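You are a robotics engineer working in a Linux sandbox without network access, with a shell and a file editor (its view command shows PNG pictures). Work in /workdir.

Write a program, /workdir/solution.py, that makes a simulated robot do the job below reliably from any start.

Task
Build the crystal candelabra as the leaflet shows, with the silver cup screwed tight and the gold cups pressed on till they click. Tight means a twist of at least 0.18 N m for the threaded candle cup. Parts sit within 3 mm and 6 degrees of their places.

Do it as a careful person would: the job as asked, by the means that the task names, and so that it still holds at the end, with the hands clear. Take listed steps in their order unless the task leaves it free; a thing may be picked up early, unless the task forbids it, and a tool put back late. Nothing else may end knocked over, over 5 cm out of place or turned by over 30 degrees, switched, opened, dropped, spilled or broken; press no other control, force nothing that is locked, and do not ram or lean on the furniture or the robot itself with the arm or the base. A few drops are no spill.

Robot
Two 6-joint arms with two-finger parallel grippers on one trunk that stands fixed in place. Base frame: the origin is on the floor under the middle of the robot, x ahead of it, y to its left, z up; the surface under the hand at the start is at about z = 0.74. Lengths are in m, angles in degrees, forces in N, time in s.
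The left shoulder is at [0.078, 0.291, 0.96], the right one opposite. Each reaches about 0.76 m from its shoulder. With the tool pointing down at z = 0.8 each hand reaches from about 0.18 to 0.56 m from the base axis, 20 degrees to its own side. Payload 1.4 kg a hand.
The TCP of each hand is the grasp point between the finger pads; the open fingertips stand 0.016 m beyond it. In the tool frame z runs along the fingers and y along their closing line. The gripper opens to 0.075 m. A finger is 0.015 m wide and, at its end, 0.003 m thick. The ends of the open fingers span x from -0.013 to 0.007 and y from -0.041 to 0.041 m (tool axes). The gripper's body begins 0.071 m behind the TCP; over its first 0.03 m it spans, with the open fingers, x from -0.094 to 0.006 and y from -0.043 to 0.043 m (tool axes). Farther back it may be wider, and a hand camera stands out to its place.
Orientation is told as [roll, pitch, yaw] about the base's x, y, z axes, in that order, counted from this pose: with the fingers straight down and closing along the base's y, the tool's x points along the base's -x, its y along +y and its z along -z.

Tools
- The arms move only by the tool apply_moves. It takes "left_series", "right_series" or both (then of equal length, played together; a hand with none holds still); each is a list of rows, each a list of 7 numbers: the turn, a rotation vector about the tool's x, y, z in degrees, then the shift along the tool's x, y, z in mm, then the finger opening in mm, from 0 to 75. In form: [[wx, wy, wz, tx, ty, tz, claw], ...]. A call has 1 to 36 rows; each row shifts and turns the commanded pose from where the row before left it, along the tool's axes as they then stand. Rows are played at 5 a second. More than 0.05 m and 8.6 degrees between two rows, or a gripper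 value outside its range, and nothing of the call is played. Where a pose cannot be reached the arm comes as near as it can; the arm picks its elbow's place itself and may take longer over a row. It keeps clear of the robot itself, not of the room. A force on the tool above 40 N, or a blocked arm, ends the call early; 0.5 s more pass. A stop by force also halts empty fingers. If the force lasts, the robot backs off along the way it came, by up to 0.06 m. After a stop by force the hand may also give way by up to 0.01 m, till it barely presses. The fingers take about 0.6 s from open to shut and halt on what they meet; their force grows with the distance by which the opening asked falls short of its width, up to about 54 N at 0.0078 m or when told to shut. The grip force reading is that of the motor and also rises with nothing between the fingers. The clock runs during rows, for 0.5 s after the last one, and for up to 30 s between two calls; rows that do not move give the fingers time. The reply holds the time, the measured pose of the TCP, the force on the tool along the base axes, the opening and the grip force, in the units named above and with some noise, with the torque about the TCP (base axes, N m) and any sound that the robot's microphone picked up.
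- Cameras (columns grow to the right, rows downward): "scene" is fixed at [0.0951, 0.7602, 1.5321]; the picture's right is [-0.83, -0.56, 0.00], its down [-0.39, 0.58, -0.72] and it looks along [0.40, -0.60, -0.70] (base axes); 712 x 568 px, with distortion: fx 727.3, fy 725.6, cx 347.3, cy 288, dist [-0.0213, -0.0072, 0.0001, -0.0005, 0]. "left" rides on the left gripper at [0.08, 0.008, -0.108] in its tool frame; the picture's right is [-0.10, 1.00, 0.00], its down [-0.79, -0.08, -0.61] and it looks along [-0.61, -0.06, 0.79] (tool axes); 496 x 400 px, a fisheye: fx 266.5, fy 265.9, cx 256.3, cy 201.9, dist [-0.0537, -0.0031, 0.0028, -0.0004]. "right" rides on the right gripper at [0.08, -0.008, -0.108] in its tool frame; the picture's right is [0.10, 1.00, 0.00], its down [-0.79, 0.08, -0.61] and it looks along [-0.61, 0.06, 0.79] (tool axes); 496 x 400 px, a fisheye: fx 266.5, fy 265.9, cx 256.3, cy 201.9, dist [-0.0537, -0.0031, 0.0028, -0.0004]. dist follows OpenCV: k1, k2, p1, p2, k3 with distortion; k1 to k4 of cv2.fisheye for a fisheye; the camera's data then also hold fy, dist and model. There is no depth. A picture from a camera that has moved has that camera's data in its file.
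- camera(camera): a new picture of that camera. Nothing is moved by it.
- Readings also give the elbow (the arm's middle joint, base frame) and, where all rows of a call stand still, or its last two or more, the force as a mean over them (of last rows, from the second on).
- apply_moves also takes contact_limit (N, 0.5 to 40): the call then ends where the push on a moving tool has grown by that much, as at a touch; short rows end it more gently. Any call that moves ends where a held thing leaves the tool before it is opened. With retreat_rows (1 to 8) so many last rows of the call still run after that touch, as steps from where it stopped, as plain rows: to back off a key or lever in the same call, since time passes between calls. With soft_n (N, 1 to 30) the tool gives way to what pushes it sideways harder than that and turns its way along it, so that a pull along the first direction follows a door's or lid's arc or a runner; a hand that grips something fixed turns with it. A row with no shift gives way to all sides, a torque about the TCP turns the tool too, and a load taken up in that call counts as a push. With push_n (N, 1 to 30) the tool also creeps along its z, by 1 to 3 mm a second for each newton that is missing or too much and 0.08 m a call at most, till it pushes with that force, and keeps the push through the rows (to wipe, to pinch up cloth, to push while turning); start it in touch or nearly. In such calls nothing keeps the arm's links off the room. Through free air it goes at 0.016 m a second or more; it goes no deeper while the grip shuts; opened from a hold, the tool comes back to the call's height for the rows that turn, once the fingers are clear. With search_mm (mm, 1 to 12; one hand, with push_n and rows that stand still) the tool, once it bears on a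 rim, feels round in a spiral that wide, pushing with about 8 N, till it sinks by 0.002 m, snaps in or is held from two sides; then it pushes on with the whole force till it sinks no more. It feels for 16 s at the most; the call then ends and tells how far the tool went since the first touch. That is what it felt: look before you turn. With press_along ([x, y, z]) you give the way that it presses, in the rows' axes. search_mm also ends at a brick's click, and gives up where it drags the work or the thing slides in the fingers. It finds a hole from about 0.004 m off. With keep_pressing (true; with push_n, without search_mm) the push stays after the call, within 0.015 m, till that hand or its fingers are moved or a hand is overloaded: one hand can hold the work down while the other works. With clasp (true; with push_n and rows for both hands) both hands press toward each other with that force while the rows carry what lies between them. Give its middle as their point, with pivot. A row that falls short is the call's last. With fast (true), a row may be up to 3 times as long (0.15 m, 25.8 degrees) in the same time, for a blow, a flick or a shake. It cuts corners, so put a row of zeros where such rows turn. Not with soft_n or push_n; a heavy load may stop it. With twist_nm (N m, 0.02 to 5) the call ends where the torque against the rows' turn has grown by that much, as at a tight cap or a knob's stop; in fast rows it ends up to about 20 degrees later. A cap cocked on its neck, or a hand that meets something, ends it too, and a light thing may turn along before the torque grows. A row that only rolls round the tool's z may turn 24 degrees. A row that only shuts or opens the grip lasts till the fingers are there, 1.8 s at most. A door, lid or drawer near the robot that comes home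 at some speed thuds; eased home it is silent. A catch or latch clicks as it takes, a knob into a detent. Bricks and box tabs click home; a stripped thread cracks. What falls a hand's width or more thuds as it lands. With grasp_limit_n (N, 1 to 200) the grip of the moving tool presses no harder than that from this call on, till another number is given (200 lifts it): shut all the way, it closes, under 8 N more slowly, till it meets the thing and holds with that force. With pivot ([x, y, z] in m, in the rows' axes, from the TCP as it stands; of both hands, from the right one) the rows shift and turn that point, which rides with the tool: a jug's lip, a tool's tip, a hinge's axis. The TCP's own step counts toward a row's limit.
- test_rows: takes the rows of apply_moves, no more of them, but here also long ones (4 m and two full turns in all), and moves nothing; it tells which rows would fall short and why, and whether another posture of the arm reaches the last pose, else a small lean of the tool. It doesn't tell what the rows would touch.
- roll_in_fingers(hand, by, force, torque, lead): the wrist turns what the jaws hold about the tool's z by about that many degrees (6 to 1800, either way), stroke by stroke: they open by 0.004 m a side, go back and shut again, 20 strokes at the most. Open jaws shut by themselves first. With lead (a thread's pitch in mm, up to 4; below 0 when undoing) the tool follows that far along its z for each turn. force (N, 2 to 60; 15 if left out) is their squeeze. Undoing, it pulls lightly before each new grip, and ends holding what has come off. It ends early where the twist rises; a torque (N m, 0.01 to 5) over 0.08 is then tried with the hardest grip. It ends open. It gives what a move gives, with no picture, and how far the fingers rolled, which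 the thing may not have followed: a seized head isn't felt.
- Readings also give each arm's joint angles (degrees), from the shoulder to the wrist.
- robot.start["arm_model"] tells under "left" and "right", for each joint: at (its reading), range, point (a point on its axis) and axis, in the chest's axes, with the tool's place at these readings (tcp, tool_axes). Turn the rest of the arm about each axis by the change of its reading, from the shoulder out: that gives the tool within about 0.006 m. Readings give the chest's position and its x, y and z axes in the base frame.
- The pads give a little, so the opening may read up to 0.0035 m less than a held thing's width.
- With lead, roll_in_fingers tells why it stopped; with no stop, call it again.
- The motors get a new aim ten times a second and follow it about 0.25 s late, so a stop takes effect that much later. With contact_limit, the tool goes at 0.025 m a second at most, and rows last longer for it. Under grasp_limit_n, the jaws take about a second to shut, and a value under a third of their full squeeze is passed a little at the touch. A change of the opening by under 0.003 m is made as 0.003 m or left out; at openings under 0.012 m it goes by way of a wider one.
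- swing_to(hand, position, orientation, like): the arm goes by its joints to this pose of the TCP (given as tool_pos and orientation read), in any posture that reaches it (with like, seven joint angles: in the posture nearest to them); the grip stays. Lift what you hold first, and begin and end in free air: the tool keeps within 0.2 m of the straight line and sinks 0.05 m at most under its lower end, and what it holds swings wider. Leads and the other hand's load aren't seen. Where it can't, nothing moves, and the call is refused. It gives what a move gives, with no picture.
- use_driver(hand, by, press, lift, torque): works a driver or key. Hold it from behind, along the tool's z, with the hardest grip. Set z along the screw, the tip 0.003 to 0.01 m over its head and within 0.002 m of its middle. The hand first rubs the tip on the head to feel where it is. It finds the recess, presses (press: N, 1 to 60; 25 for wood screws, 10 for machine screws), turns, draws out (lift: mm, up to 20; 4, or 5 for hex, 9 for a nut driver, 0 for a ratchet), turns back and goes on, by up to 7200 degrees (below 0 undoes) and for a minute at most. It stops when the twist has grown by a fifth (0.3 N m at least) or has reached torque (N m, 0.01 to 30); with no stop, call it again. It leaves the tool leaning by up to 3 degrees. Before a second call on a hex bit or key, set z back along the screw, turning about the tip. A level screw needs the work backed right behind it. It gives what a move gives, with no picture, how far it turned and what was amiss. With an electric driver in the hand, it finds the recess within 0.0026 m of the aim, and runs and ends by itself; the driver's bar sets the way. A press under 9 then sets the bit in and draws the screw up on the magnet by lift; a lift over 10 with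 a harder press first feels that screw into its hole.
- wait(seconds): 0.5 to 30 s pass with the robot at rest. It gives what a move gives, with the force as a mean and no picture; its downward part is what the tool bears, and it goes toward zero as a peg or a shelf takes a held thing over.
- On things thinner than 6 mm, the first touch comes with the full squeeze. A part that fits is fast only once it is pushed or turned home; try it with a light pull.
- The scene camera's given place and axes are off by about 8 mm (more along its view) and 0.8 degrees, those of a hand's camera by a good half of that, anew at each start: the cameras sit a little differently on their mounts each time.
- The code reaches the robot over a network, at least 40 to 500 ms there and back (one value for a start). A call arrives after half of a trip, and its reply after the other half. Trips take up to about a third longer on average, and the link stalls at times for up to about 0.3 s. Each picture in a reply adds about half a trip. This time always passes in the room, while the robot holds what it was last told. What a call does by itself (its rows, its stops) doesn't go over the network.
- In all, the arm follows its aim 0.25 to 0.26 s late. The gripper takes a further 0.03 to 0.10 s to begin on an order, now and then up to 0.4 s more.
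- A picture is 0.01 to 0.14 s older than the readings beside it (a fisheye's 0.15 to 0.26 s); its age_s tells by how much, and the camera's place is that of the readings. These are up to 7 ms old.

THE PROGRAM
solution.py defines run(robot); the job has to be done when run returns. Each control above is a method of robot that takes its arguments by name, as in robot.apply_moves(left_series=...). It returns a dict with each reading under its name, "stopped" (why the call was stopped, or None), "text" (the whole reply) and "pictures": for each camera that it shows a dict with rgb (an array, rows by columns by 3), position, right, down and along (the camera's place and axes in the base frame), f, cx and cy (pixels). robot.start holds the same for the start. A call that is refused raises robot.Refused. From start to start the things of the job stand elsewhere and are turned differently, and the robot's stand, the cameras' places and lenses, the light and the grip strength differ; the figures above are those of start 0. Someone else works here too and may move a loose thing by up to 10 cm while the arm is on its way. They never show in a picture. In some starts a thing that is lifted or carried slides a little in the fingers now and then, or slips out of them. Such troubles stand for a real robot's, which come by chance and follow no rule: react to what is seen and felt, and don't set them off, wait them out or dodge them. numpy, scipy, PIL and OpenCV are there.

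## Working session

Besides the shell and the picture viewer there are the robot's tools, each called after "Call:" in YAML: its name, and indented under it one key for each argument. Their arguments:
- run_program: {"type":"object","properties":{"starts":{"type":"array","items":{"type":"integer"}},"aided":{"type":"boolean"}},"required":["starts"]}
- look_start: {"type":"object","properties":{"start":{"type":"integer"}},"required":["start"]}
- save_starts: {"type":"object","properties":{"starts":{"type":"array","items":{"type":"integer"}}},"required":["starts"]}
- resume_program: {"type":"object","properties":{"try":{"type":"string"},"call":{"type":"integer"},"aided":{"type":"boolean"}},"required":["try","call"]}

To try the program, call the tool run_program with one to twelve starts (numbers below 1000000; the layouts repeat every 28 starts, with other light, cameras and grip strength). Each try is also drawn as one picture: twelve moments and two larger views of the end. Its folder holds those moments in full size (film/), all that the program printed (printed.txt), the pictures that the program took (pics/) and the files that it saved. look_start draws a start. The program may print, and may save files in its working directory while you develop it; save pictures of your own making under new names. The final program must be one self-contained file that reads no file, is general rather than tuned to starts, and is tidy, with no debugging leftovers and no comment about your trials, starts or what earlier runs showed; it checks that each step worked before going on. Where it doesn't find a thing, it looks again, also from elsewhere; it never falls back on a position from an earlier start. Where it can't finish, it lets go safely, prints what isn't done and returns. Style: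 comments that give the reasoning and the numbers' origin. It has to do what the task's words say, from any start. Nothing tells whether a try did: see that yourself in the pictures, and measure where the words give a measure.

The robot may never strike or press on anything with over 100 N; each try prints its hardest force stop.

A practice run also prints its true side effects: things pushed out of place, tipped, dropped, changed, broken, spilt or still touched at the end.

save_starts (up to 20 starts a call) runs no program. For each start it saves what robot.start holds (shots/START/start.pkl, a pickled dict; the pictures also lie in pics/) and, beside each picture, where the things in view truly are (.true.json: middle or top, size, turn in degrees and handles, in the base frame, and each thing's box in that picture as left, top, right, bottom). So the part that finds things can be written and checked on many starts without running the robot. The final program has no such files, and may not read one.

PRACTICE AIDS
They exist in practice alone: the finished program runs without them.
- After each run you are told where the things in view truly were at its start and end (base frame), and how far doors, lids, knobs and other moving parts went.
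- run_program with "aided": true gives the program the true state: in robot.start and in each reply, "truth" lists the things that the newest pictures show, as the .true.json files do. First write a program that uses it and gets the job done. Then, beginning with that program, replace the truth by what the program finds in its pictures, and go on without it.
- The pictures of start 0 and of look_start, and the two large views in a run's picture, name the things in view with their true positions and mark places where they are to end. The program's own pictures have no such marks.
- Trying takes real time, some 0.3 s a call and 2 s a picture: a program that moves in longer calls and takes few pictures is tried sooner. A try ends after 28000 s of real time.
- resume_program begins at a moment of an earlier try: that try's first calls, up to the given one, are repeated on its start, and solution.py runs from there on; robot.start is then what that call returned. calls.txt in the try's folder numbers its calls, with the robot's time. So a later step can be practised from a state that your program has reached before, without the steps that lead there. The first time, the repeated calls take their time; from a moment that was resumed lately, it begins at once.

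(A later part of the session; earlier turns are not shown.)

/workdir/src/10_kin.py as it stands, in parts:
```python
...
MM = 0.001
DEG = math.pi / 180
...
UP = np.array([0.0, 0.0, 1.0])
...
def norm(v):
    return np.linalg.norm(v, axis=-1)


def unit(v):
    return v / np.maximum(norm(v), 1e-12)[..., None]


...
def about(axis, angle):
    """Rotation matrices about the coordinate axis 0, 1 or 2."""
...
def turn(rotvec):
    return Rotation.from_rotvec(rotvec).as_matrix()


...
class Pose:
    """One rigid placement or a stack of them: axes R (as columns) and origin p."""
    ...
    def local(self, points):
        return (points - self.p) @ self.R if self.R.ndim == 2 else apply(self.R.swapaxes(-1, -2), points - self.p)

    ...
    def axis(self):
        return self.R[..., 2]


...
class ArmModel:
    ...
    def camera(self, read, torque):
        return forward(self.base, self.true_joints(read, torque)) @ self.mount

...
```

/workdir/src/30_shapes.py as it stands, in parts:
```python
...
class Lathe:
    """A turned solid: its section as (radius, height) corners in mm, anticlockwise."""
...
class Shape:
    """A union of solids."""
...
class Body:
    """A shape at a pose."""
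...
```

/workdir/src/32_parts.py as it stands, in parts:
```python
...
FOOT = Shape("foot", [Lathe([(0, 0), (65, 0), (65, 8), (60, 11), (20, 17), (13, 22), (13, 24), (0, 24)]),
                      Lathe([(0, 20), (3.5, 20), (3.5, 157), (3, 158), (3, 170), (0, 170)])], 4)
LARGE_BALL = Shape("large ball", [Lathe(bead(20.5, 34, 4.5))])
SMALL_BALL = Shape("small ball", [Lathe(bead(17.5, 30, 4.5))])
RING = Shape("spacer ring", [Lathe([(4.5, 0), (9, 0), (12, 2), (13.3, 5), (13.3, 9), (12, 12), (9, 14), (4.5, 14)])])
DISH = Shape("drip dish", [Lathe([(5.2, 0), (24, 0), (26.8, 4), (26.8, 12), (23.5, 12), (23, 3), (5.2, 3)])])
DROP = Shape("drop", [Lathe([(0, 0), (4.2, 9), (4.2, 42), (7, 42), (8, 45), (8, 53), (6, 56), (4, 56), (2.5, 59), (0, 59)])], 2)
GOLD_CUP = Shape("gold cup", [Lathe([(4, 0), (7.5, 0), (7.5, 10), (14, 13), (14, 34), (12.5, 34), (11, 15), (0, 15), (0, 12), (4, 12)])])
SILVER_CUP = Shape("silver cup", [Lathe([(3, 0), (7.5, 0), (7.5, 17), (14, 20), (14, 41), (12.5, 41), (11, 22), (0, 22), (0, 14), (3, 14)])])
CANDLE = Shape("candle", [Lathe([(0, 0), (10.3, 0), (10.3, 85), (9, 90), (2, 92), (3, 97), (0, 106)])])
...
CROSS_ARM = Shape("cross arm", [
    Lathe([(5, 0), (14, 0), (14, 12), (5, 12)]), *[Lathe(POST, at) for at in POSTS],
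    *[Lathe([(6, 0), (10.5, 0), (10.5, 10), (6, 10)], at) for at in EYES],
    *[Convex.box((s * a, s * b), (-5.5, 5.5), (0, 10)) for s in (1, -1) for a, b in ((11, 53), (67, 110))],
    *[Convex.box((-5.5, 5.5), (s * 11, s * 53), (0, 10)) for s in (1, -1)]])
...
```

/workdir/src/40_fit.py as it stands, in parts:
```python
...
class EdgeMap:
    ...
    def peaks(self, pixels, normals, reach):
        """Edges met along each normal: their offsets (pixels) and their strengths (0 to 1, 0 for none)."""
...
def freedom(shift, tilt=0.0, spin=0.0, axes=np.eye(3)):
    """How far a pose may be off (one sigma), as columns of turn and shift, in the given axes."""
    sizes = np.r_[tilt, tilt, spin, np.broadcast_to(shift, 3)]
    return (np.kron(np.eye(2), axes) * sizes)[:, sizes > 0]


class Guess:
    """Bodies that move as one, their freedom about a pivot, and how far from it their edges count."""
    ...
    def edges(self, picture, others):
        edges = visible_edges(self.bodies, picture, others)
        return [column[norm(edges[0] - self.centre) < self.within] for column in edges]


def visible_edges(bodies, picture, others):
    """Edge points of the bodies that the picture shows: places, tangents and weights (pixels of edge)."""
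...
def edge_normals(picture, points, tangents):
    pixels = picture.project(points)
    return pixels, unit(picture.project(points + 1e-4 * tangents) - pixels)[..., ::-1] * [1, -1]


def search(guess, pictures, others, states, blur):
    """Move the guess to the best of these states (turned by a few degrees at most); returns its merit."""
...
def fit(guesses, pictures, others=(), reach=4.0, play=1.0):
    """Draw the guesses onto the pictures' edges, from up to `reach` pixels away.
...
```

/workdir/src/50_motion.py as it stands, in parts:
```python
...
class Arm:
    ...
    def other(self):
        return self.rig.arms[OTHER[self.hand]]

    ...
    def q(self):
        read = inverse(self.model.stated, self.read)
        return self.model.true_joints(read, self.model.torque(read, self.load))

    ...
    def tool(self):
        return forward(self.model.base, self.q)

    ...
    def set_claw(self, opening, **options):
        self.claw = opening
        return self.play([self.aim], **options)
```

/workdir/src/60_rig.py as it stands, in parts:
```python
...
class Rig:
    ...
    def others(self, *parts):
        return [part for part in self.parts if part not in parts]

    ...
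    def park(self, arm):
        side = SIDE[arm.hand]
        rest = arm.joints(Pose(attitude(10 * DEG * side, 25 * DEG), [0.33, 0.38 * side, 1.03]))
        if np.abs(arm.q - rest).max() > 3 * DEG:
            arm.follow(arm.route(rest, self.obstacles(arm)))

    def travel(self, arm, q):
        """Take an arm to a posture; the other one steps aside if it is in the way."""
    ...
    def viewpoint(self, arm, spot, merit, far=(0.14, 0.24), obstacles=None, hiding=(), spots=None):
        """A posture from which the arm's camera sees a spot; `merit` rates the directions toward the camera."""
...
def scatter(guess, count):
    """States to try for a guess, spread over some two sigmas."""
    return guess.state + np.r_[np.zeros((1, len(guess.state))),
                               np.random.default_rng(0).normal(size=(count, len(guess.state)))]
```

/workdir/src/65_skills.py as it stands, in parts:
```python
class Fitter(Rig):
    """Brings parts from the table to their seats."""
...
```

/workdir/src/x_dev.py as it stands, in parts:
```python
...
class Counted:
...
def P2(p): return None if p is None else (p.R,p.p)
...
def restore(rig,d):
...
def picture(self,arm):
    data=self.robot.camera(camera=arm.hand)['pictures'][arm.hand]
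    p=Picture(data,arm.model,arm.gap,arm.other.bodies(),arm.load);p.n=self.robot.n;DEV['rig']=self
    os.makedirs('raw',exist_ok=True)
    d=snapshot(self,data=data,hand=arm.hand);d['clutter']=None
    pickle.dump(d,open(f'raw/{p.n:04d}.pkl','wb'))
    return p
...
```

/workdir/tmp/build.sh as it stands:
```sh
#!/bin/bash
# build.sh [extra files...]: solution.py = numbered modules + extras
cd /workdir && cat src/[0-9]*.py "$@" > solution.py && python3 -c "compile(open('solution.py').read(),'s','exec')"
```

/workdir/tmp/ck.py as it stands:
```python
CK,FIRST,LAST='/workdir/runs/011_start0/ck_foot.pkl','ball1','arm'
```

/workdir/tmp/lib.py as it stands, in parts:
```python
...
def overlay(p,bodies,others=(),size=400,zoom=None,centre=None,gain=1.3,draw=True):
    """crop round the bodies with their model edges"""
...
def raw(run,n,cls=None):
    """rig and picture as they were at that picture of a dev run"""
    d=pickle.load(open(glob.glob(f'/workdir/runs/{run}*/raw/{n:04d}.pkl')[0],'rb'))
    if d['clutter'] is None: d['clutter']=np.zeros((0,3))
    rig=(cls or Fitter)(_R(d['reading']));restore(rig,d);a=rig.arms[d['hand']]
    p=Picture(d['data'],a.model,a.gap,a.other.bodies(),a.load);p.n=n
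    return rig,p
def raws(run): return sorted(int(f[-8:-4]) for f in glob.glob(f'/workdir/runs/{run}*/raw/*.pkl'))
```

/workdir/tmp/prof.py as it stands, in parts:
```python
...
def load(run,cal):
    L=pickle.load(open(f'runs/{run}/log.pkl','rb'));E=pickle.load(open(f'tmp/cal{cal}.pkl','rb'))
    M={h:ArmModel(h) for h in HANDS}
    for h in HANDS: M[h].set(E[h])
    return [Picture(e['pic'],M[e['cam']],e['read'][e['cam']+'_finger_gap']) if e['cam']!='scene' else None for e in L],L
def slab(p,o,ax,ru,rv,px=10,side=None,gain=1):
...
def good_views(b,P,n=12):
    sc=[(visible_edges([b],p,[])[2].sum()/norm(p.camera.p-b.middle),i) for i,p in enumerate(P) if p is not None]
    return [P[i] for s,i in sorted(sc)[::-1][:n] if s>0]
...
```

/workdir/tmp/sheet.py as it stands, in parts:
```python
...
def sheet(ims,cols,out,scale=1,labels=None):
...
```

View /workdir/tmp/a.png

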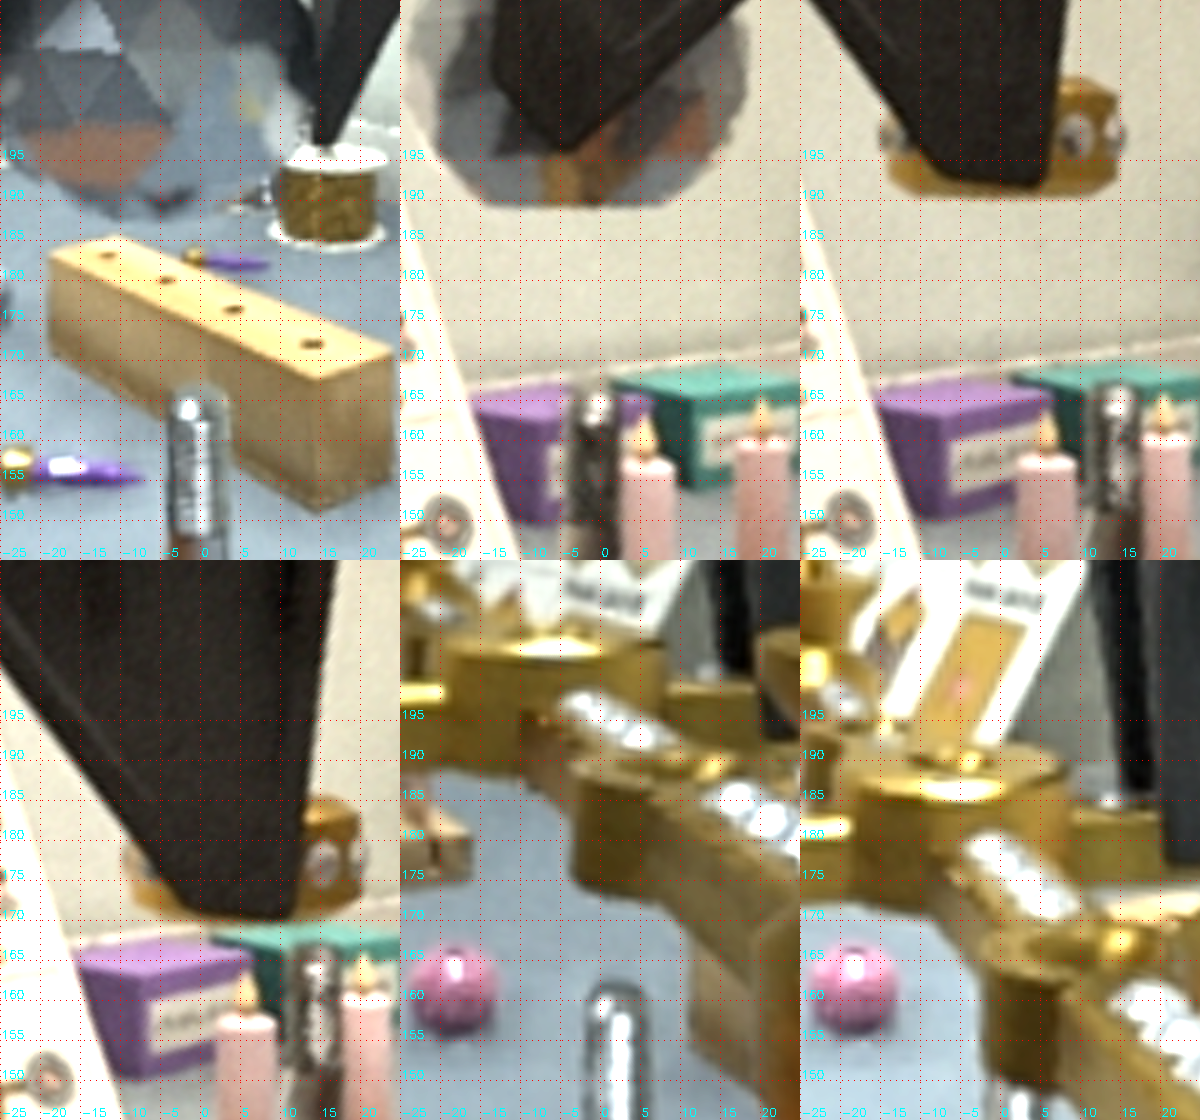

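```bash
cd /workdir && grep -n "fit@\[38\|fit@\[41\|off\| in \|SEATED" runs/012_start0/printed.txt | head -12; cat > tmp/t.py <<'EOF'
from prof import *
ims=[]
for n in (52,29):
    r,p=raw('012',n)
P,L=load('005_start0',0)
b=Body(FOOT,Pose(np.eye(3),[0.593,0.098,0.74]))
V=good_views(b,P,10)
g=Guess([b],freedom(4*MM,1*DEG));search(g,V,[],scatter(g,1500),2);fit([g],V,[],play=.3);print(b.pose.p,b.pose.axis,g.score)
V=sorted([p for p in P if p is not None and visible_edges([b],p,[])[2].sum()>250],key=lambda p:unit(p.camera.p-b.pose.p)[2])
print([ (round(unit(p.camera.p-b.pose.p)[2],2),round(norm(p.camera.p-b.pose.p),2)) for p in V])
ims=[overlay(p,[b],size=600,zoom=None,centre=b.pose.p+UP*.03) for p in V[:2]]+[slab(p,b.pose.p,b.pose.axis,(-75,75),(-25,50),px=4,gain=1.2) for p in V[:2]]
sheet(ims,2,'tmp/a.png')
EOF
python3 tmp/t.py
```

```text
7:   fit@[38, 39] large ball s=0.48 n=338 d=[ 0.32  0.33 -0.28] r=[-0.24 -0.03 -0.  ]; foot s=0.40 n=280 d=[ 2.35 -0.67 -0.43] r=[0. 0. 0.]
8:   fit@[41, 42] large ball s=0.44 n=333 d=[-0.27 -0.02  0.07] r=[0.25 0.06 0.01]; foot s=0.36 n=286 d=[ 1.86  0.07 -0.11] r=[0. 0. 0.]
9:   off [-0.99 -2.27  5.22]
10:   off [-0.38  0.18  3.19]
11:   in [ 0.22  0.82 -3.81]
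23:   SEATED large ball [-0.14  0.05 -2.01] 0.2 z 25.1
33:   off [-1.24 -0.98  1.  ]
34:   off [1.07 1.57 6.31]
35:   off [-0.18  0.29  2.94]
36:   in [-1.75 -2.11 -6.43]
46:   SEATED spacer ring [-0.06  0.03  0.43] 0.3 z 61.5
56:   off [-0.26  1.72  5.02]
[0.59 0.09 0.74] [0.01 0.   1.  ] 0.5792042557706375
[(np.float64(0.29), np.float64(0.44)), (np.float64(0.35), np.float64(0.52)), (np.float64(0.37), np.float64(0.44)), (np.float64(0.38), np.float64(0.5)), (np.float64(0.42), np.float64(0.4)), (np.float64(0.42), np.float64(0.43)), (np.float64(0.42), np.float64(0.56)), (np.float64(0.43), np.float64(0.48)), (np.float64(0.44), np.float64(0.59)), (np.float64(0.44), np.float64(0.25)), (np.float64(0.44), np.float64(0.59)), (np.float64(0.44), np.float64(0.62)), (np.float64(0.45), np.float64(0.49)), (np.float64(0.45), np.float64(0.5)), (np.float64(0.45), np.float64(0.5)), (np.float64(0.46), np.float64(0.5)), (np.float64(0.46), np.float64(0.49)), (np.float64(0.46), np.float64(0.38)), (np.float64(0.47), np.float64(0.57)), (np.float64(0.47), np.float64(0.57)), (np.float64(0.48), np.float64(0.56)), (np.float64(0.48), np.float64(0.42)), (np.float64(0.49), np.float64(0.58)), (np.float64(0.5), np.float64(0.46)), (np.float64(0.5), np.float64(0.56)), (np.float64(0.5), np.float64(0.42)), (np.float64(0.51), np.float64(0.44)), (np.float64(0.52), np.float64(0.56)), (np.float64(0.52), np.float64(0.49)), (np.float64(0.52), np.float64(0.5)), (np.float64(0.53), np.float64(0.58)), (np.float64(0.54), np.float64(0.44)), (np.float64(0.55), np.float64(0.51)), (np.float64(0.56), np.float64(0.46)), (np.float64(0.56), np.float64(0.46)), (np.float64(0.58), np.float64(0.48)), (np.float64(0.59), np.float64(0.61)), (np.float64(0.59), np.float64(0.31)), (np.float64(0.6), np.float64(0.59)), (np.float64(0.6),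 np.float64(0.46)), (np.float64(0.6), np.float64(0.3)), (np.float64(0.61), np.float64(0.5)), (np.float64(0.62), np.float64(0.47)), (np.float64(0.62), np.float64(0.54)), (np.float64(0.62), np.float64(0.42)), (np.float64(0.62), np.float64(0.39)), (np.float64(0.64), np.float64(0.46)), (np.float64(0.67), np.float64(0.32)), (np.float64(0.67), np.float64(0.5)), (np.float64(0.67), np.float64(0.51)), (np.float64(0.68), np.float64(0.44)), (np.float64(0.69), np.float64(0.51)), (np.float64(0.69), np.float64(0.39)), (np.float64(0.69), np.float64(0.44)), (np.float64(0.69), np.float64(0.39)), (np.float64(0.71), np.float64(0.44)), (np.float64(0.73), np.float64(0.41)), (np.float64(0.75), np.float64(0.39)), (np.float64(0.77), np.float64(0.32)), (np.float64(0.78), np.float64(0.44)), (np.float64(0.78), np.float64(0.45)), (np.float64(0.85), np.float64(0.39))]
```

View /workdir/tmp/a.png

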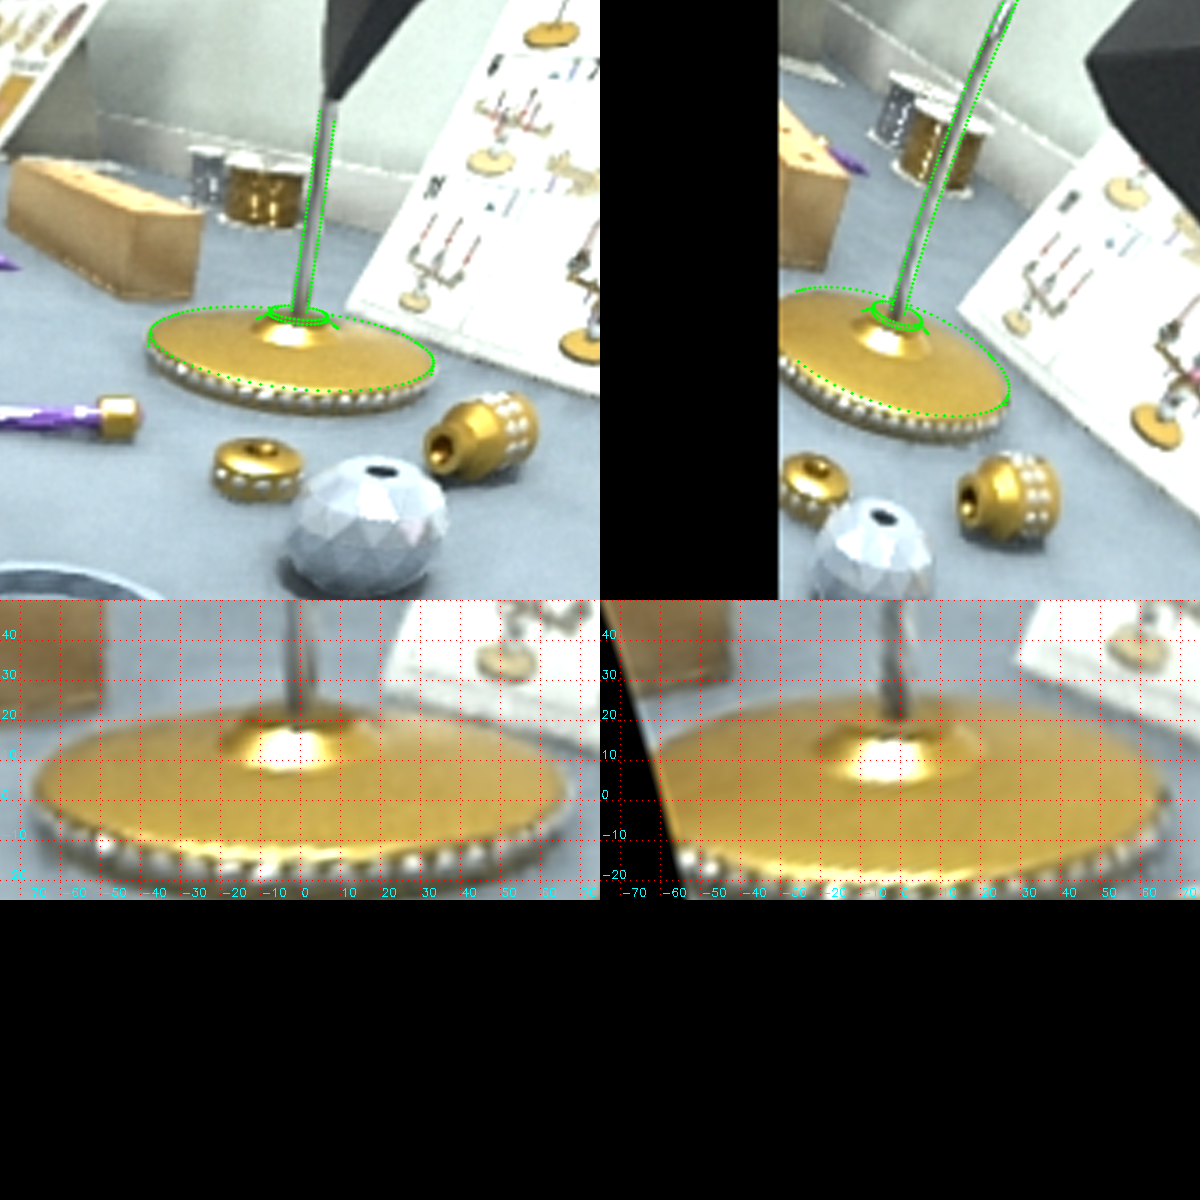

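```bash
cd /workdir && cat tmp/e6.py | cut -c1-220; cat > tmp/t.py <<'EOF'
from prof import *
for n in raws('011'):
    r,p=raw('011',n)
    near=sorted([(round(norm(q.middle-p.camera.p)*1000),k,q.shape.name,round(unit(p.camera.p-q.middle)[2],2)) for k,q in enumerate(r.parts) if visible_edges([q],p,[])[2].sum()>60])[:3]
    print(n,p.hand[0],[str(a.held) for h,a in r.arms.items() if a.held],[(int(a),b,c,float(d)) for a,b,c,d in near])
EOF
python3 tmp/t.py
```

```text
def named(rig,shape): return [p for p in rig.parts if p.shape is shape]
def choose(rig,arm,part,pitches,hold=0):
    obs=rig.obstacles();best=(np.inf,None)
    for g in grips_of(part.shape):
        if g.hold==hold and round(g.pitch/DEG) in pitches and g.fits:
            c=rig.way_to_take(arm,part,g,obs)[0]+g.cost
            if c<best[0]: best=(c,g)
    print('grip',part,arm.hand,best[0],best[1] and (best[1].pitch/DEG,best[1].spot));return best[1]
def inspect(rig,arm):
    part=arm.held;o=arm.other
    rig.see_held(arm,[rig.picture(arm)])
    s=SIDE[arm.hand];tool=Pose(attitude(-s*35*DEG,50*DEG),[.40,.06*s,1.0]);rig.travel(arm,arm.joints(tool));tell(arm,'shown')
    for ax in (lambda d:-8*np.abs(d@part.pose.axis)-4*np.abs(d@arm.tool.R[:,1]),lambda d:4*d@part.pose.axis-2*np.abs(d@arm.tool.R[:,1]),lambda d:-4*d@part.pose.axis-2*np.abs(d@arm.tool.R[:,1])):
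        try: rig.travel(o,rig.viewpoint(o,part.middle,ax,(.10,.16),hiding=arm.bodies()))
        except Trouble as e: print(e);continue
        rig.see_held(arm,[rig.picture(o),rig.picture(arm)])
    rig.park(o)
def put_down(rig,arm,pose):
    tool=pose@arm.grip.inv();rig.travel(arm,arm.joints(tool.shifted(UP*.03)));arm.glide(tool.shifted(UP*.006))
    lag0=arm.lag[5];tell(arm,'above')
    for k in range(8):
        arm.glide(arm.tool.shifted(-UP*.002));tell(arm,f'down {height(arm.held)/MM:.1f}')
        if arm.lag[5]-lag0<-2.5*MM: break
    rig.let_go(arm);rig.back_off(arm)
def run(robot):
    rig=Rig(Counted(robot));restore(rig,pickle.load(open('/workdir/tmp/world0.pkl','rb')));L,R=rig.arms['left'],rig.arms['right']
    for a in (R,L): a.set_claw(40*MM);rig.park(a)
    foot=named(rig,FOOT)[0];rig.refit(foot,[rig.picture(L),rig.picture(R)],2*MM)
    rig.take(L,foot,choose(rig,L,foot,(36,42)),60);tell(L,'lifted')
    rig.see_held(L,[rig.picture(L),rig.picture(R)])
    put_down(rig,L,Pose(about(2,-20*DEG)@foot.pose.R,[.35,.03,TABLE]));rig.park(L)
    rig.refit(foot,[rig.picture(L),rig.picture(R)],2*MM);checkpoint(rig,'foot')
    for arm,part,pitches in ((R,named(rig,LARGE_BALL)[1],(42,48)),(R,named(rig,RING)[0],(30,36)),(R,named(rig,DISH)[0],(24,30)),(L,named(rig,DROP)[0],(-96,-90,-84,84,90,96)),
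        (R,named(rig,SILVER_CUP)[0],(-96,-90,-84,84,90,96)),(R,named(rig,GOLD_CUP)[0],(-96,-90,-84,84,90,96)),(R,named(rig,CANDLE)[0],(30,36,42))):
        try:
            rig.take(arm,part,choose(rig,arm,part,pitches),20);tell(arm,'lifted')
            home=part.pose.shifted(-UP*.03);inspect(rig,arm);put_down(rig,arm,home)
            checkpoint(rig,part.shape.name.replace(' ','_'))
        except Exception: traceback.print_exc(file=__import__('sys').stdout);break
    print('robot time spent',rig.robot.spent,time.process_time())
5 l [] [(383, 4, 'cross arm', 0.87), (452, 5, 'small ball', 0.75), (461, 12, 'drop', 0.76)]
6 r [] [(377, 17, 'gold cup', 0.91), (421, 16, 'silver cup', 0.82), (434, 8, 'drip dish', 0.81)]
8 l [] [(195, 0, 'foot', 0.7), (279, 2, 'spacer ring', 0.78), (307, 18, 'gold cup', 0.68)]
13 l ['foot'] [(159, 0, 'foot', 0.61), (263, 2, 'spacer ring', 0.77), (290, 18, 'gold cup', 0.68)]
14 r ['foot'] [(376, 17, 'gold cup', 0.91), (421, 16, 'silver cup', 0.82), (434, 8, 'drip dish', 0.81)]
26 l [] [(382, 4, 'cross arm', 0.87), (451, 5, 'small ball', 0.75), (458, 0, 'foot', 0.58)]
27 r [] [(376, 17, 'gold cup', 0.91), (421, 16, 'silver cup', 0.82), (434, 8, 'drip dish', 0.81)]
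29 r [] [(112, 6, 'drip dish', 0.74), (167, 3, 'large ball', 0.44), (172, 0, 'foot', 0.0)]
34 r ['large ball'] [(96, 6, 'drip dish', 0.76), (139, 3, 'large ball', 0.24), (167, 0, 'foot', -0.06)]
37 l ['large ball'] [(159, 3, 'large ball', -0.11)]
38 r ['large ball'] [(138, 3, 'large ball', 0.1), (256, 0, 'foot', 0.71), (363, 9, 'candle', 0.6)]
40 l ['large ball'] [(148, 3, 'large ball', 0.89), (315, 0, 'foot', 0.95), (392, 6, 'drip dish', 0.97)]
41 r ['large ball'] [(139, 3, 'large ball', 0.1), (256, 0, 'foot', 0.71), (363, 9, 'candle', 0.6)]
43 l ['large ball'] [(159, 3, 'large ball', -0.13)]
44 r ['large ball'] [(140, 3, 'large ball', 0.1), (257, 0, 'foot', 0.71), (363, 9, 'candle', 0.6)]
```

```bash
cd /workdir && cat > tmp/e9.py <<'EOF'

def named(rig,shape): return [p for p in rig.parts if p.shape is shape]
def run(robot):
    rig=Fitter(Counted(robot));restore(rig,pickle.load(open('/workdir/runs/011_start0/ck_foot.pkl','rb')));L,R=rig.arms['left'],rig.arms['right']
    foot=named(rig,FOOT)[0];A=named(rig,CROSS_ARM)[0]
    jobs=[(L,foot,(0,0,10),'low2'),(L,foot,(0,0,160),'side'),(L,A,(120,0,25),'low2'),(L,A,(0,0,6),'low'),(L,A,(0,60,6),'top'),(L,named(rig,DROP)[0],(0,0,35),'lying'),(L,named(rig,SMALL_BALL)[0],(0,0,15),'low'),
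          (R,named(rig,RING)[0],(0,0,7),'lowtop'),(R,named(rig,DISH)[1],(0,0,6),'lowtop'),(R,named(rig,LARGE_BALL)[1],(0,0,17),'lowtop'),(R,named(rig,GOLD_CUP)[0],(0,0,17),'lying'),(R,named(rig,GOLD_CUP)[1],(0,0,17),'lying'),(R,named(rig,SILVER_CUP)[0],(0,0,20),'lying'),(R,named(rig,CANDLE)[0],(0,0,70),'side')]
    for arm,part,at,kind in jobs:
        spot=part.pose@(np.array(at)*MM);ax=part.pose.axis
        low=lambda d:-8*np.abs(d[:,2]);top=lambda d:8*d[:,2]
        ms={'low':[low],'top':[top],'lowtop':[low,top],'side':[low,lambda d:-8*np.abs(d[:,2]-.5)],'low2':[lambda d:low(d)+3*d[:,1],lambda d:low(d)-3*d[:,1]],
            'lying':[lambda d:-10*np.abs(d@ax)+2*d[:,2],lambda d:6*d@ax,lambda d:-6*d@ax]}[kind]
        if norm(arm.other.tool.p-spot)<.35: rig.park(arm.other)
        for m in ms:
            try: rig.travel(arm,rig.viewpoint(arm,spot,m,(.09,.16),hiding=rig.others(part)))
            except Trouble as e: print(part,e);continue
            arm.set_claw(75*MM);p=rig.picture(arm);print(p.n,rig.parts.index(part),part,at,round(norm(p.camera.p-spot)*1000),unit(p.camera.p-spot)@part.pose.R)
    print('robot time spent',rig.robot.spent,time.process_time())
EOF
tmp/build.sh src/x_dev.py tmp/e9.py
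```

```text
(no output)
```

Call:
resume_program:
  try: "011_start0"
  call: 27

```text
start 0: the program ran to its end; ended at 219 s after 84 calls; force stops 0; side effects: none; picture: runs/013_start0/film.png
truly, at the start (base frame, m): candelabra foot middle [0.593, 0.098, 0.825], turned 177.0 degrees; large crystal ball middle [0.558, 0.48, 0.757], turned 179.0 degrees; spacer ring middle [0.503, -0.009, 0.747], turned 154.0 degrees; large crystal ball middle [0.494, -0.072, 0.757], turned -54.0 degrees; cross arm middle [0.375, 0.275, 0.761], turned -90.0 degrees; small crystal ball middle [0.494, 0.473, 0.755], turned 12.0 degrees; drip dish middle [0.405, -0.082, 0.746], turned 130.0 degrees; drip dish middle [0.264, -0.048, 0.746], turned -59.0 degrees; drip dish middle [0.314, -0.134, 0.746], turned -173.0 degrees; taper candle middle [0.579, -0.202, 0.798], turned -92.0 degrees; taper candle middle [0.577, -0.263, 0.798], turned -92.0 degrees; taper candle middle [0.574, -0.325, 0.798], turned -92.0 degrees; crystal drop middle [0.505, 0.294, 0.746], turned -125.0 degrees; crystal drop middle [0.456, 0.045, 0.746], turned 74.0 degrees; crystal drop middle [0.727, 0.462, 0.746], turned -122.0 degrees; crystal drop middle [0.627, 0.453, 0.746], turned 91.0 degrees
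truly, at the end (base frame, m): candelabra foot middle [0.355, 0.026, 0.825], turned 154.0 degrees; large crystal ball middle [0.558, 0.48, 0.757], turned 179.0 degrees; spacer ring middle [0.503, -0.009, 0.747], turned 154.0 degrees; large crystal ball middle [0.494, -0.072, 0.757], turned -54.0 degrees; cross arm middle [0.375, 0.275, 0.761], turned -90.0 degrees; small crystal ball middle [0.494, 0.473, 0.755], turned 12.0 degrees; taper candle middle [0.579, -0.202, 0.798], turned -92.0 degrees; taper candle middle [0.577, -0.263, 0.798], turned -92.0 degrees; crystal drop middle [0.505, 0.294, 0.746], turned -125.0 degrees; crystal drop middle [0.456, 0.045, 0.746], turned 74.0 degrees; crystal drop middle [0.727, 0.462, 0.746], turned -122.0 degrees; crystal drop middle [0.627, 0.453, 0.746], turned 91.0 degrees; push-on candle cup middle [0.338, -0.277, 0.754], turned 48.0 degrees; push-on candle cup middle [0.577, -0.034, 0.754], turned -179.0 degrees; candle block middle [0.577, -0.263, 0.753], turned -92.0 degrees; candelabra leaflet middle [0.787, -0.032, 0.873], turned -90.0 degrees
30 0 foot (0, 0, 10) 131 [ 0.5  -0.12  0.86]
foot the left camera has no view of the work
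33 0 foot (0, 0, 160) 91 [ 0.02 -1.    0.01]
36 0 foot (0, 0, 160) 97 [ 0.56 -0.64  0.53]
39 4 cross arm (120, 0, 25) 156 [-0.89 -0.37  0.27]
42 4 cross arm (120, 0, 25) 131 [ 0.23 -0.96  0.18]
45 4 cross arm (0, 0, 6) 157 [-0.8  -0.54  0.26]
48 4 cross arm (0, 60, 6) 152 [-0.26  0.2   0.95]
51 12 drop (0, 0, 35) 138 [-0.47  0.88  0.02]
54 12 drop (0, 0, 35) 138 [-0.59 -0.16  0.79]
57 12 drop (0, 0, 35) 149 [-0.42  0.9  -0.1 ]
60 5 small ball (0, 0, 15) 154 [-0.55 -0.79  0.27]
63 2 spacer ring (0, 0, 7) 143 [-0.9   0.19  0.39]
66 2 spacer ring (0, 0, 7) 154 [0.34 0.39 0.85]
69 7 drip dish (0, 0, 6) 147 [ 0.87 -0.29  0.39]
72 7 drip dish (0, 0, 6) 157 [-0.34 -0.27  0.9 ]
75 3 large ball (0, 0, 17) 156 [ 0.49 -0.83  0.27]
78 3 large ball (0, 0, 17) 158 [-0.35  0.12  0.93]
81 17 gold cup (0, 0, 17) 135 [-0.93 -0.36  0.05]
84 17 gold cup (0, 0, 17) 120 [-0.63 -0.58  0.52]
87 17 gold cup (0, 0, 17) 137 [-0.28 -0.09 -0.96]
90 18 gold cup (0, 0, 17) 159 [-0.93  0.36 -0.1 ]
93 18 gold cup (0, 0, 17) 152 [-0.83 -0.51  0.2 ]
96 18 gold cup (0, 0, 17) 109 [-0.38  0.18 -0.91]
99 16 silver cup (0, 0, 20) 132 [-0.8   0.6   0.02]
102 16 silver cup (0, 0, 20) 111 [-0.34 -0.15  0.93]
105 16 silver cup (0, 0, 20) 156 [-0.56  0.73 -0.39]
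108 9 candle (0, 0, 70) 136 [-0.41 -0.91 -0.01]
111 9 candle (0, 0, 70) 108 [ 0.31 -0.83  0.47]
robot time spent 63.633285999298096 4.980197598
```

```bash
cd /workdir && cat > tmp/t.py <<'EOF'
from prof import *
def view(run,n,k,centre=None,zoom=None,size=400,dofit=True):
    r,p=raw(run,n);b=r.parts[k]
    if dofit:
        g=Guess([b],freedom(1.5*MM,2*DEG*(abs(b.pose.axis[2])<.5)+1e-4,2*DEG));search(g,[p],[],scatter(g,800),1);fit([g],[p],[])
    c=None if centre is None else b.pose@(np.array(centre)*MM)
    return overlay(p,[b],size=size,centre=c,zoom=zoom and zoom*MM*p.focal[0]/norm(c-p.camera.p),gain=1.15)
if __name__=='__main__':
  sheet([view('013',n,k) for n,k in ((81,17),(84,17),(87,17),(90,18),(93,18),(96,18),(99,16),(102,16),(105,16))],3,'tmp/a.png')
EOF
cp tmp/t.py tmp/view.py; python3 tmp/t.py
```

```text
(no output)
```

View /workdir/tmp/a.png

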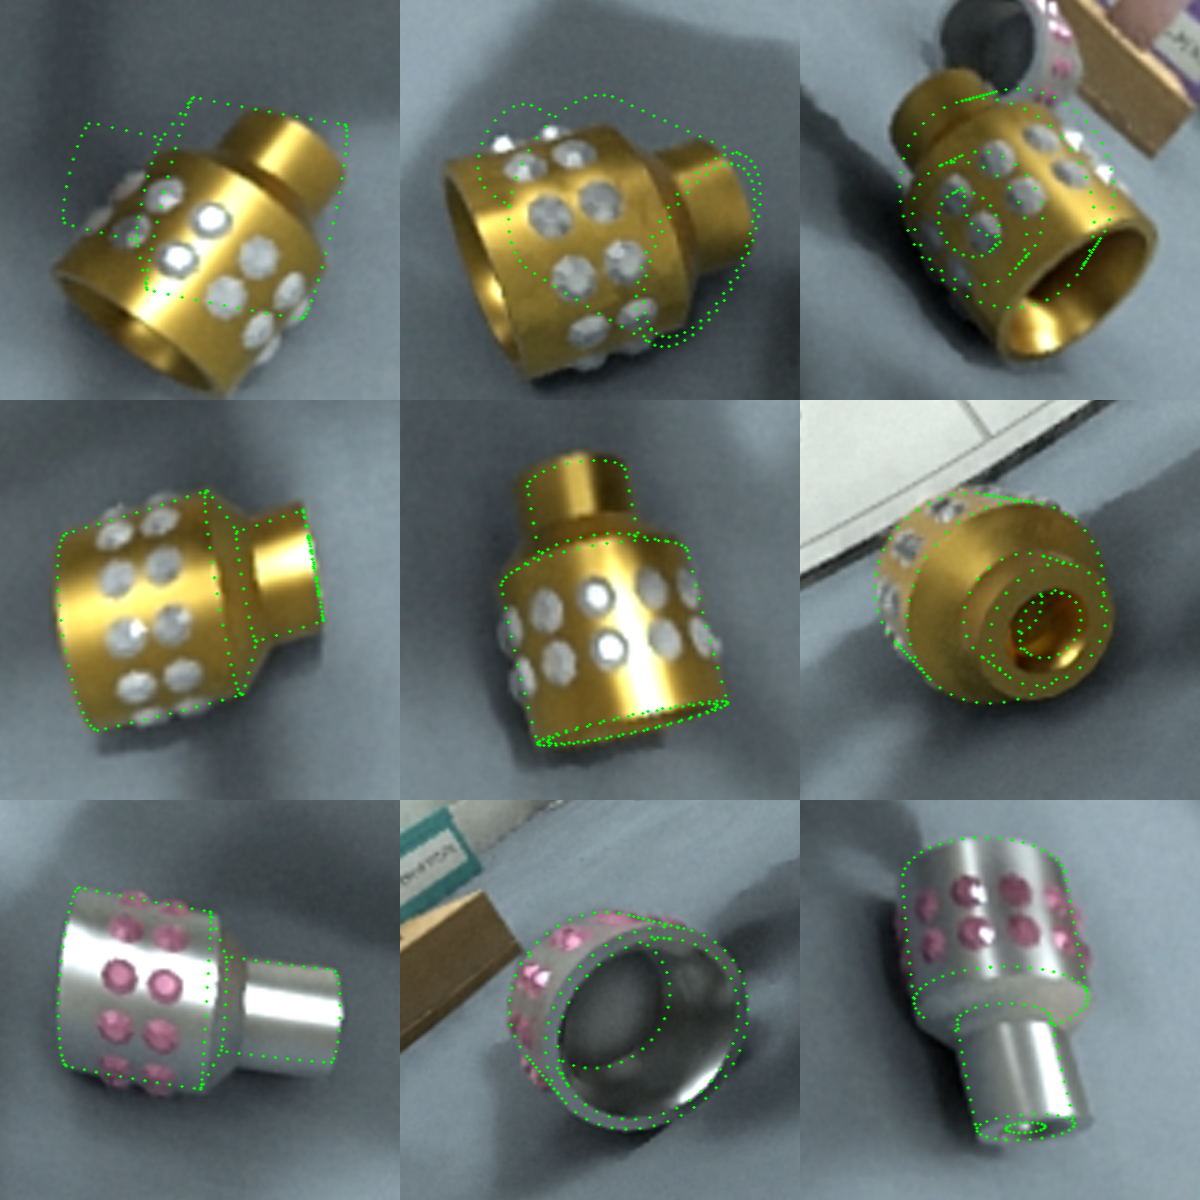

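```bash
cd /workdir && cat > tmp/shapefit.py <<'EOF'
from prof import *
def shapefit(make,par,sets,fixed=(),rounds=3,step=.6,within=None):
    """sets: list of (pose,[pictures]); coordinate search on par"""
    par=dict(par);bodies=[Body(make(**par),pose) for pose,_ in sets]
    def merit(shape):
        t=0
        for b,(_,P) in zip(bodies,sets):
            for p in P:
                pts,tan,w=visible_edges([Body(shape,b.pose)],p,[])
                if within is not None: k=norm(b.pose.local(pts)-np.array(within[0])*MM)<within[1]*MM;pts,tan,w=pts[k],tan[k],w[k]
                px,n=edge_normals(p,pts,tan);o,s=p.edges.peaks(px,n,2);t+=w@((s*np.exp(-.5*(o/.7)**2)).max(1)-.2)
        return t
    for r in range(rounds):
        for b,(_,P) in zip(bodies,sets):
            b.shape=make(**par);g=Guess([b],freedom(1*MM,1*DEG,1*DEG),*(() if within is None else (b.pose@(np.array(within[0])*MM),within[1]*MM)));nu=fit([g],P,[],play=2,reach=3)
            for p,n in zip(P,nu): p.camera=Pose(turn(-n[:3])@p.camera.R,p.camera.p-n[3:])
        for k in par:
            if k in fixed: continue
            c=par[k]+np.array([-2,-1,0,1,2])*step/(r+1);m=[merit(make(**{**par,k:v})) for v in c];par[k]=round(float(c[np.argmax(m)]),2)
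        print(par,round(g.score,2))
    for b in bodies: b.shape=make(**par)
    return bodies
def get(run,ns,k,pose=None,sh=None,tilt=0):
    P=[raw(run,n)[1] for n in ns];b=raw(run,ns[0])[0].parts[k]
    if pose is not None: b.pose=pose
    if sh: b.shape=sh
    for s in (2,.7):
        g=Guess([b],freedom(s*MM,(tilt+.01)*DEG,2*s*DEG));search(g,P,[],scatter(g,1200),1.5 if s>1 else 1)
    fit([g],P,[]);return b.pose,P
def show(bodies,sets,size=400,**k): return [overlay(p,[b],size=size,gain=1.15,**k) for b,(_,P) in zip(bodies,sets) for p in P]
EOF
cat > tmp/t.py <<'EOF'
from shapefit import *
def cup(rb,rs,z1,r1,z2,r2,H,ri,rf,zf): return Shape('c',[Lathe([(rb,0),(rs,0),(rs,z1),(r1,z2),(r2,H),(ri,H),(rf,zf),(0,zf),(0,8),(rb,8)])],6)
R=about(2,48*DEG)@about(1,90*DEG)
best=None
for s in (0,math.pi):
    R=about(2,48*DEG+s)@about(1,90*DEG)
r,p=raw('013',81);b=r.parts[17];P=[raw('013',n)[1] for n in (81,84,87)];c=b.middle;out=[]
for yaw in range(0,360,10):
    R=about(2,yaw*DEG)@about(1,90*DEG);b.pose=Pose(R,c-R@b.shape.middle);g=Guess([b],freedom([3*MM,3*MM,.5*MM],0,4*DEG));out.append((search(g,P,[],scatter(g,300),2),yaw,b.pose))
pose=max(out,key=lambda o:o[0])[2];print(max(out,key=lambda o:o[0])[:2])
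sets=[get('013',(81,84,87),17,pose),get('013',(90,93,96),18)]
B=shapefit(cup,dict(rb=4.5,rs=8.2,z1=9.5,r1=14,z2=13,r2=14,H=34,ri=12.5,rf=11,zf=15),sets);ims=show(B,sets)
pickle.dump(P2(B[0].pose),open('tmp/gold17.pkl','wb'))
sets=[get('013',(99,102,105),16)]
B=shapefit(cup,dict(rb=3.3,rs=8.2,z1=16.5,r1=14,z2=20,r2=14,H=41,ri=12.5,rf=11,zf=22),sets);ims+=show(B,sets)
sheet(ims,3,'tmp/a.png')
EOF
time python3 tmp/t.py
```

```text
(np.float64(610.2638087139202), 220)
{'rb': 4.5, 'rs': 8.8, 'z1': 8.3, 'r1': 14.6, 'z2': 11.8, 'r2': 14.0, 'H': 34.0, 'ri': 12.5, 'rf': 9.8, 'zf': 16.2} 0.27
{'rb': 5.1, 'rs': 9.1, 'z1': 7.7, 'r1': 14.3, 'z2': 11.8, 'r2': 14.3, 'H': 34.0, 'ri': 12.5, 'rf': 9.2, 'zf': 16.2} 0.35
{'rb': 5.3, 'rs': 8.9, 'z1': 7.3, 'r1': 14.3, 'z2': 12.0, 'r2': 14.3, 'H': 34.0, 'ri': 12.5, 'rf': 8.8, 'zf': 16.0} 0.42
{'rb': 3.3, 'rs': 8.2, 'z1': 15.3, 'r1': 14.0, 'z2': 18.8, 'r2': 14.6, 'H': 41.0, 'ri': 12.5, 'rf': 9.8, 'zf': 22.0} 0.28
{'rb': 3.9, 'rs': 8.8, 'z1': 14.7, 'r1': 14.6, 'z2': 18.8, 'r2': 14.6, 'H': 41.0, 'ri': 12.5, 'rf': 9.8, 'zf': 22.3} 0.39
{'rb': 4.3, 'rs': 9.0, 'z1': 14.3, 'r1': 14.6, 'z2': 18.8, 'r2': 14.6, 'H': 41.0, 'ri': 12.5, 'rf': 9.8, 'zf': 22.3} 0.47
real	0m8.160s
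user	0m8.167s
sys	0m0.212s
```

View /workdir/tmp/a.png

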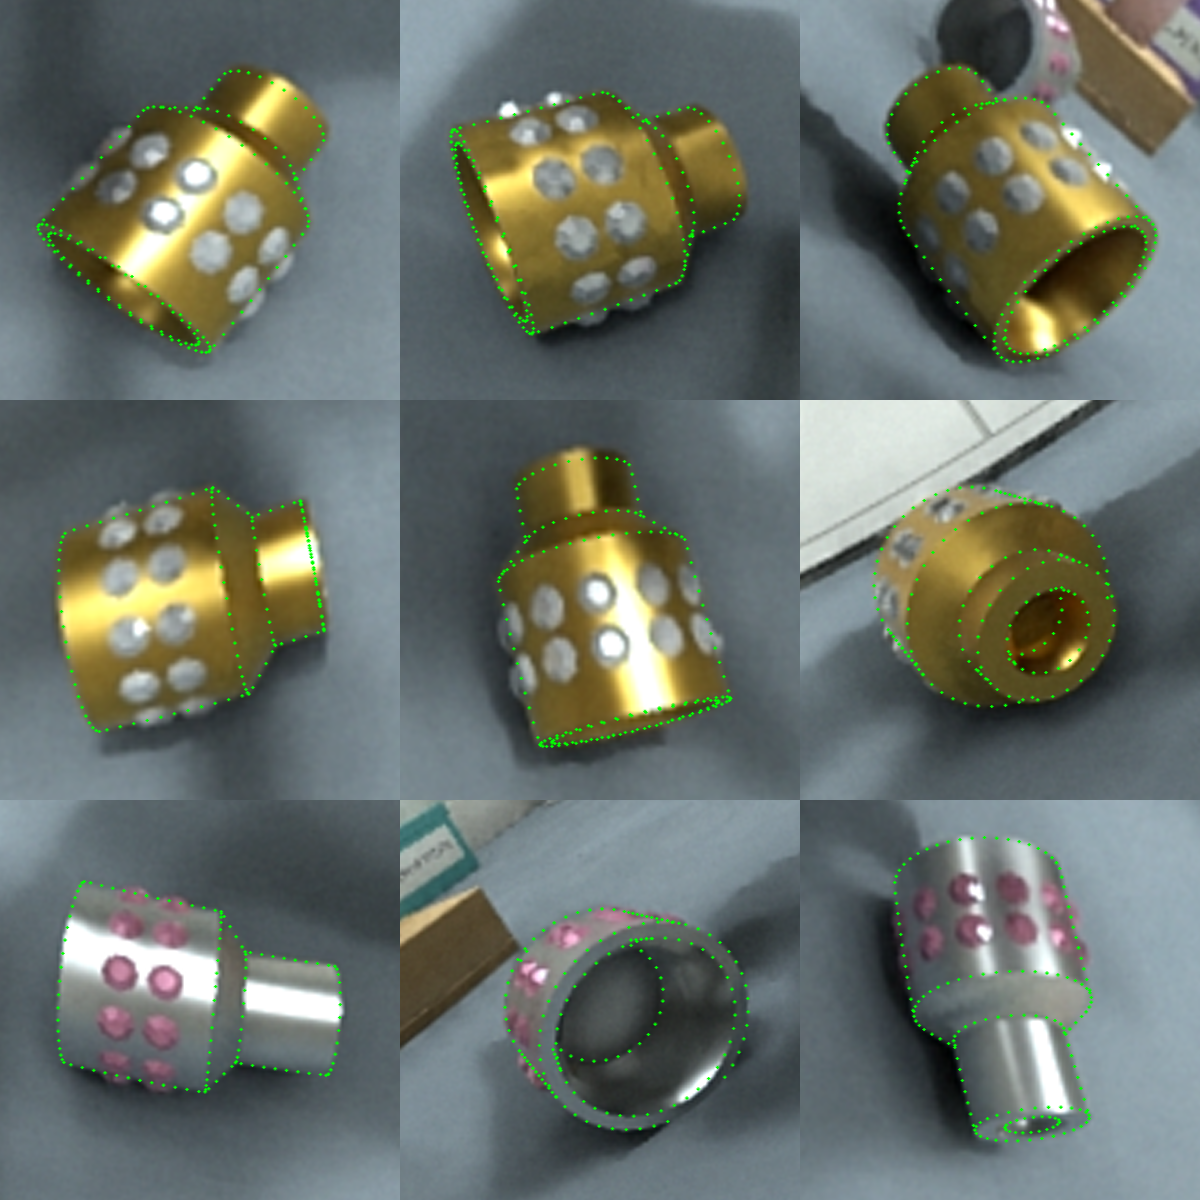

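```bash
cd /workdir && cat > tmp/t.py <<'EOF'
from shapefit import *
ims=[]
def ring(rb,r0,r1,z1): return Shape('c',[Lathe([(rb,0),(r0,0),(r1,z1),(r1,14-z1),(r0,14),(rb,14)])],6)
sets=[get('013',(63,66),2)];B=shapefit(ring,dict(rb=4.5,r0=11,r1=14,z1=3),sets,rounds=4);ims+=show(B,sets,330)
def dish(rb,r0,r1,z1,r2,ri,rf,zf): return Shape('c',[Lathe([(rb,0),(r0,0),(r1,z1),(r2,12),(ri,12),(rf,zf),(rb,zf)])],6)
sets=[get('013',(69,72),7)];B=shapefit(dish,dict(rb=5.2,r0=24,r1=26.8,z1=4,r2=26.8,ri=23.5,rf=23,zf=3),sets,rounds=4);ims+=show(B,sets,330)
def ball(rb,r0,r1,z1,r2): return Shape('c',[Lathe([(rb,0),(r0,0),(r1,z1),(r2,17),(r1,34-z1),(r0,34),(rb,34)])],6)
sets=[get('013',(75,78),3)];B=shapefit(ball,dict(rb=4.5,r0=11.5,r1=18.3,z1=7.5,r2=20.5),sets,rounds=4);ims+=show(B,sets,330)
def drop(z1,r1,r2,z2,r3,z3,r4,z4,r5): return Shape('c',[Lathe([(0,0),(r1,z1),(r2,z2),(r3,z2),(r4,z3),(r4,z4),(r5,56),(3.5,56),(2.5,59),(0,59)])],6)
sets=[get('013',(51,54,57),12,tilt=1)];B=shapefit(drop,dict(z1=9,r1=4.2,r2=4.2,z2=42,r3=7,z3=44,r4=8,z4=54,r5=6.5),sets,rounds=4);ims+=show(B,sets,330)
def candle(r0,r1,z1,r2,z2,r3,z3): return Shape('c',[Lathe([(0,0),(r0,0),(r1,z1),(r2,z2),(1.5,z2),(r3,z3),(0,106)])],6)
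sets=[get('013',(108,111),9)];B=shapefit(candle,dict(r0=10.3,r1=10,z1=84,r2=9,z2=87,r3=3,z3=96),sets,rounds=4,step=1);ims+=show(B,sets,330)
sets=[get('013',(60,),5)];ims+=show([Body(SMALL_BALL,sets[0][0])],sets,330)
sheet(ims,4,'tmp/a.png')
EOF
time python3 tmp/t.py | awk 'NR%4==0'
```

```text
{'rb': 6.0, 'r0': 10.45, 'r1': 14.0, 'z1': 3.0} 0.55
{'rb': 5.65, 'r0': 24.5, 'r1': 27.0, 'z1': 2.9, 'r2': 27.25, 'ri': 23.5, 'rf': 23.45, 'zf': 4.85} 0.54
{'rb': 4.3, 'r0': 10.9, 'r1': 18.3, 'z1': 6.6, 'r2': 21.25} 0.54
{'z1': 8.2, 'r1': 4.2, 'r2': 4.1, 'z2': 42.8, 'r3': 7.5, 'z3': 44.0, 'r4': 8.0, 'z4': 52.95, 'r5': 4.85} 0.42Traceback (most recent call last):
  File "/workdir/tmp/t.py", line 12, in <module>
    sets=[get('013',(108,111),9)];B=shapefit(candle,dict(r0=10.3,r1=10,z1=84,r2=9,z2=87,r3=3,z3=96),sets,rounds=4,step=1);ims+=show(B,sets,330)
                                    ~~~~~~~~^^^^^^^^^^^^^^^^^^^^^^^^^^^^^^^^^^^^^^^^^^^^^^^^^^^^^^^^^^^^^^^^^^^^^^^^^^^^^
  File "/workdir/tmp/shapefit.py", line 19, in shapefit
    c=par[k]+np.array([-2,-1,0,1,2])*step/(r+1);m=[merit(make(**{**par,k:v})) for v in c];par[k]=round(float(c[np.argmax(m)]),2)
                                                         ~~~~^^^^^^^^^^^^^^^
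  File "/workdir/tmp/t.py", line 11, in candle
    def candle(r0,r1,z1,r2,z2,r3,z3): return Shape('c',[Lathe([(0,0),(r0,0),(r1,z1),(r2,z2),(1.5,z2),(r3,z3),(0,106)])],6)
                                             ~~~~~^^^^^^^^^^^^^^^^^^^^^^^^^^^^^^^^^^^^^^^^^^^^^^^^^^^^^^^^^^^^^^^^^^^^^^^^
  File "/workdir/src/30_shapes.py", line 123, in __init__
    dots = np.concatenate([solid.dots(step * MM) for solid in solids])
                           ~~~~~~~~~~^^^^^^^^^^^
  File "/workdir/src/30_shapes.py", line 73, in dots
    rz = np.concatenate([corner + side * (spaced(norm(side), step)[:, None] - 0.5 / math.ceil(norm(side) / step))
                                                                              ~~~~^~~~~~~~~~~~~~~~~~~~~~~~~~~~~~
ZeroDivisionError: float division by zero

real	0m9.858s
user	0m9.980s
sys	0m0.096s
```

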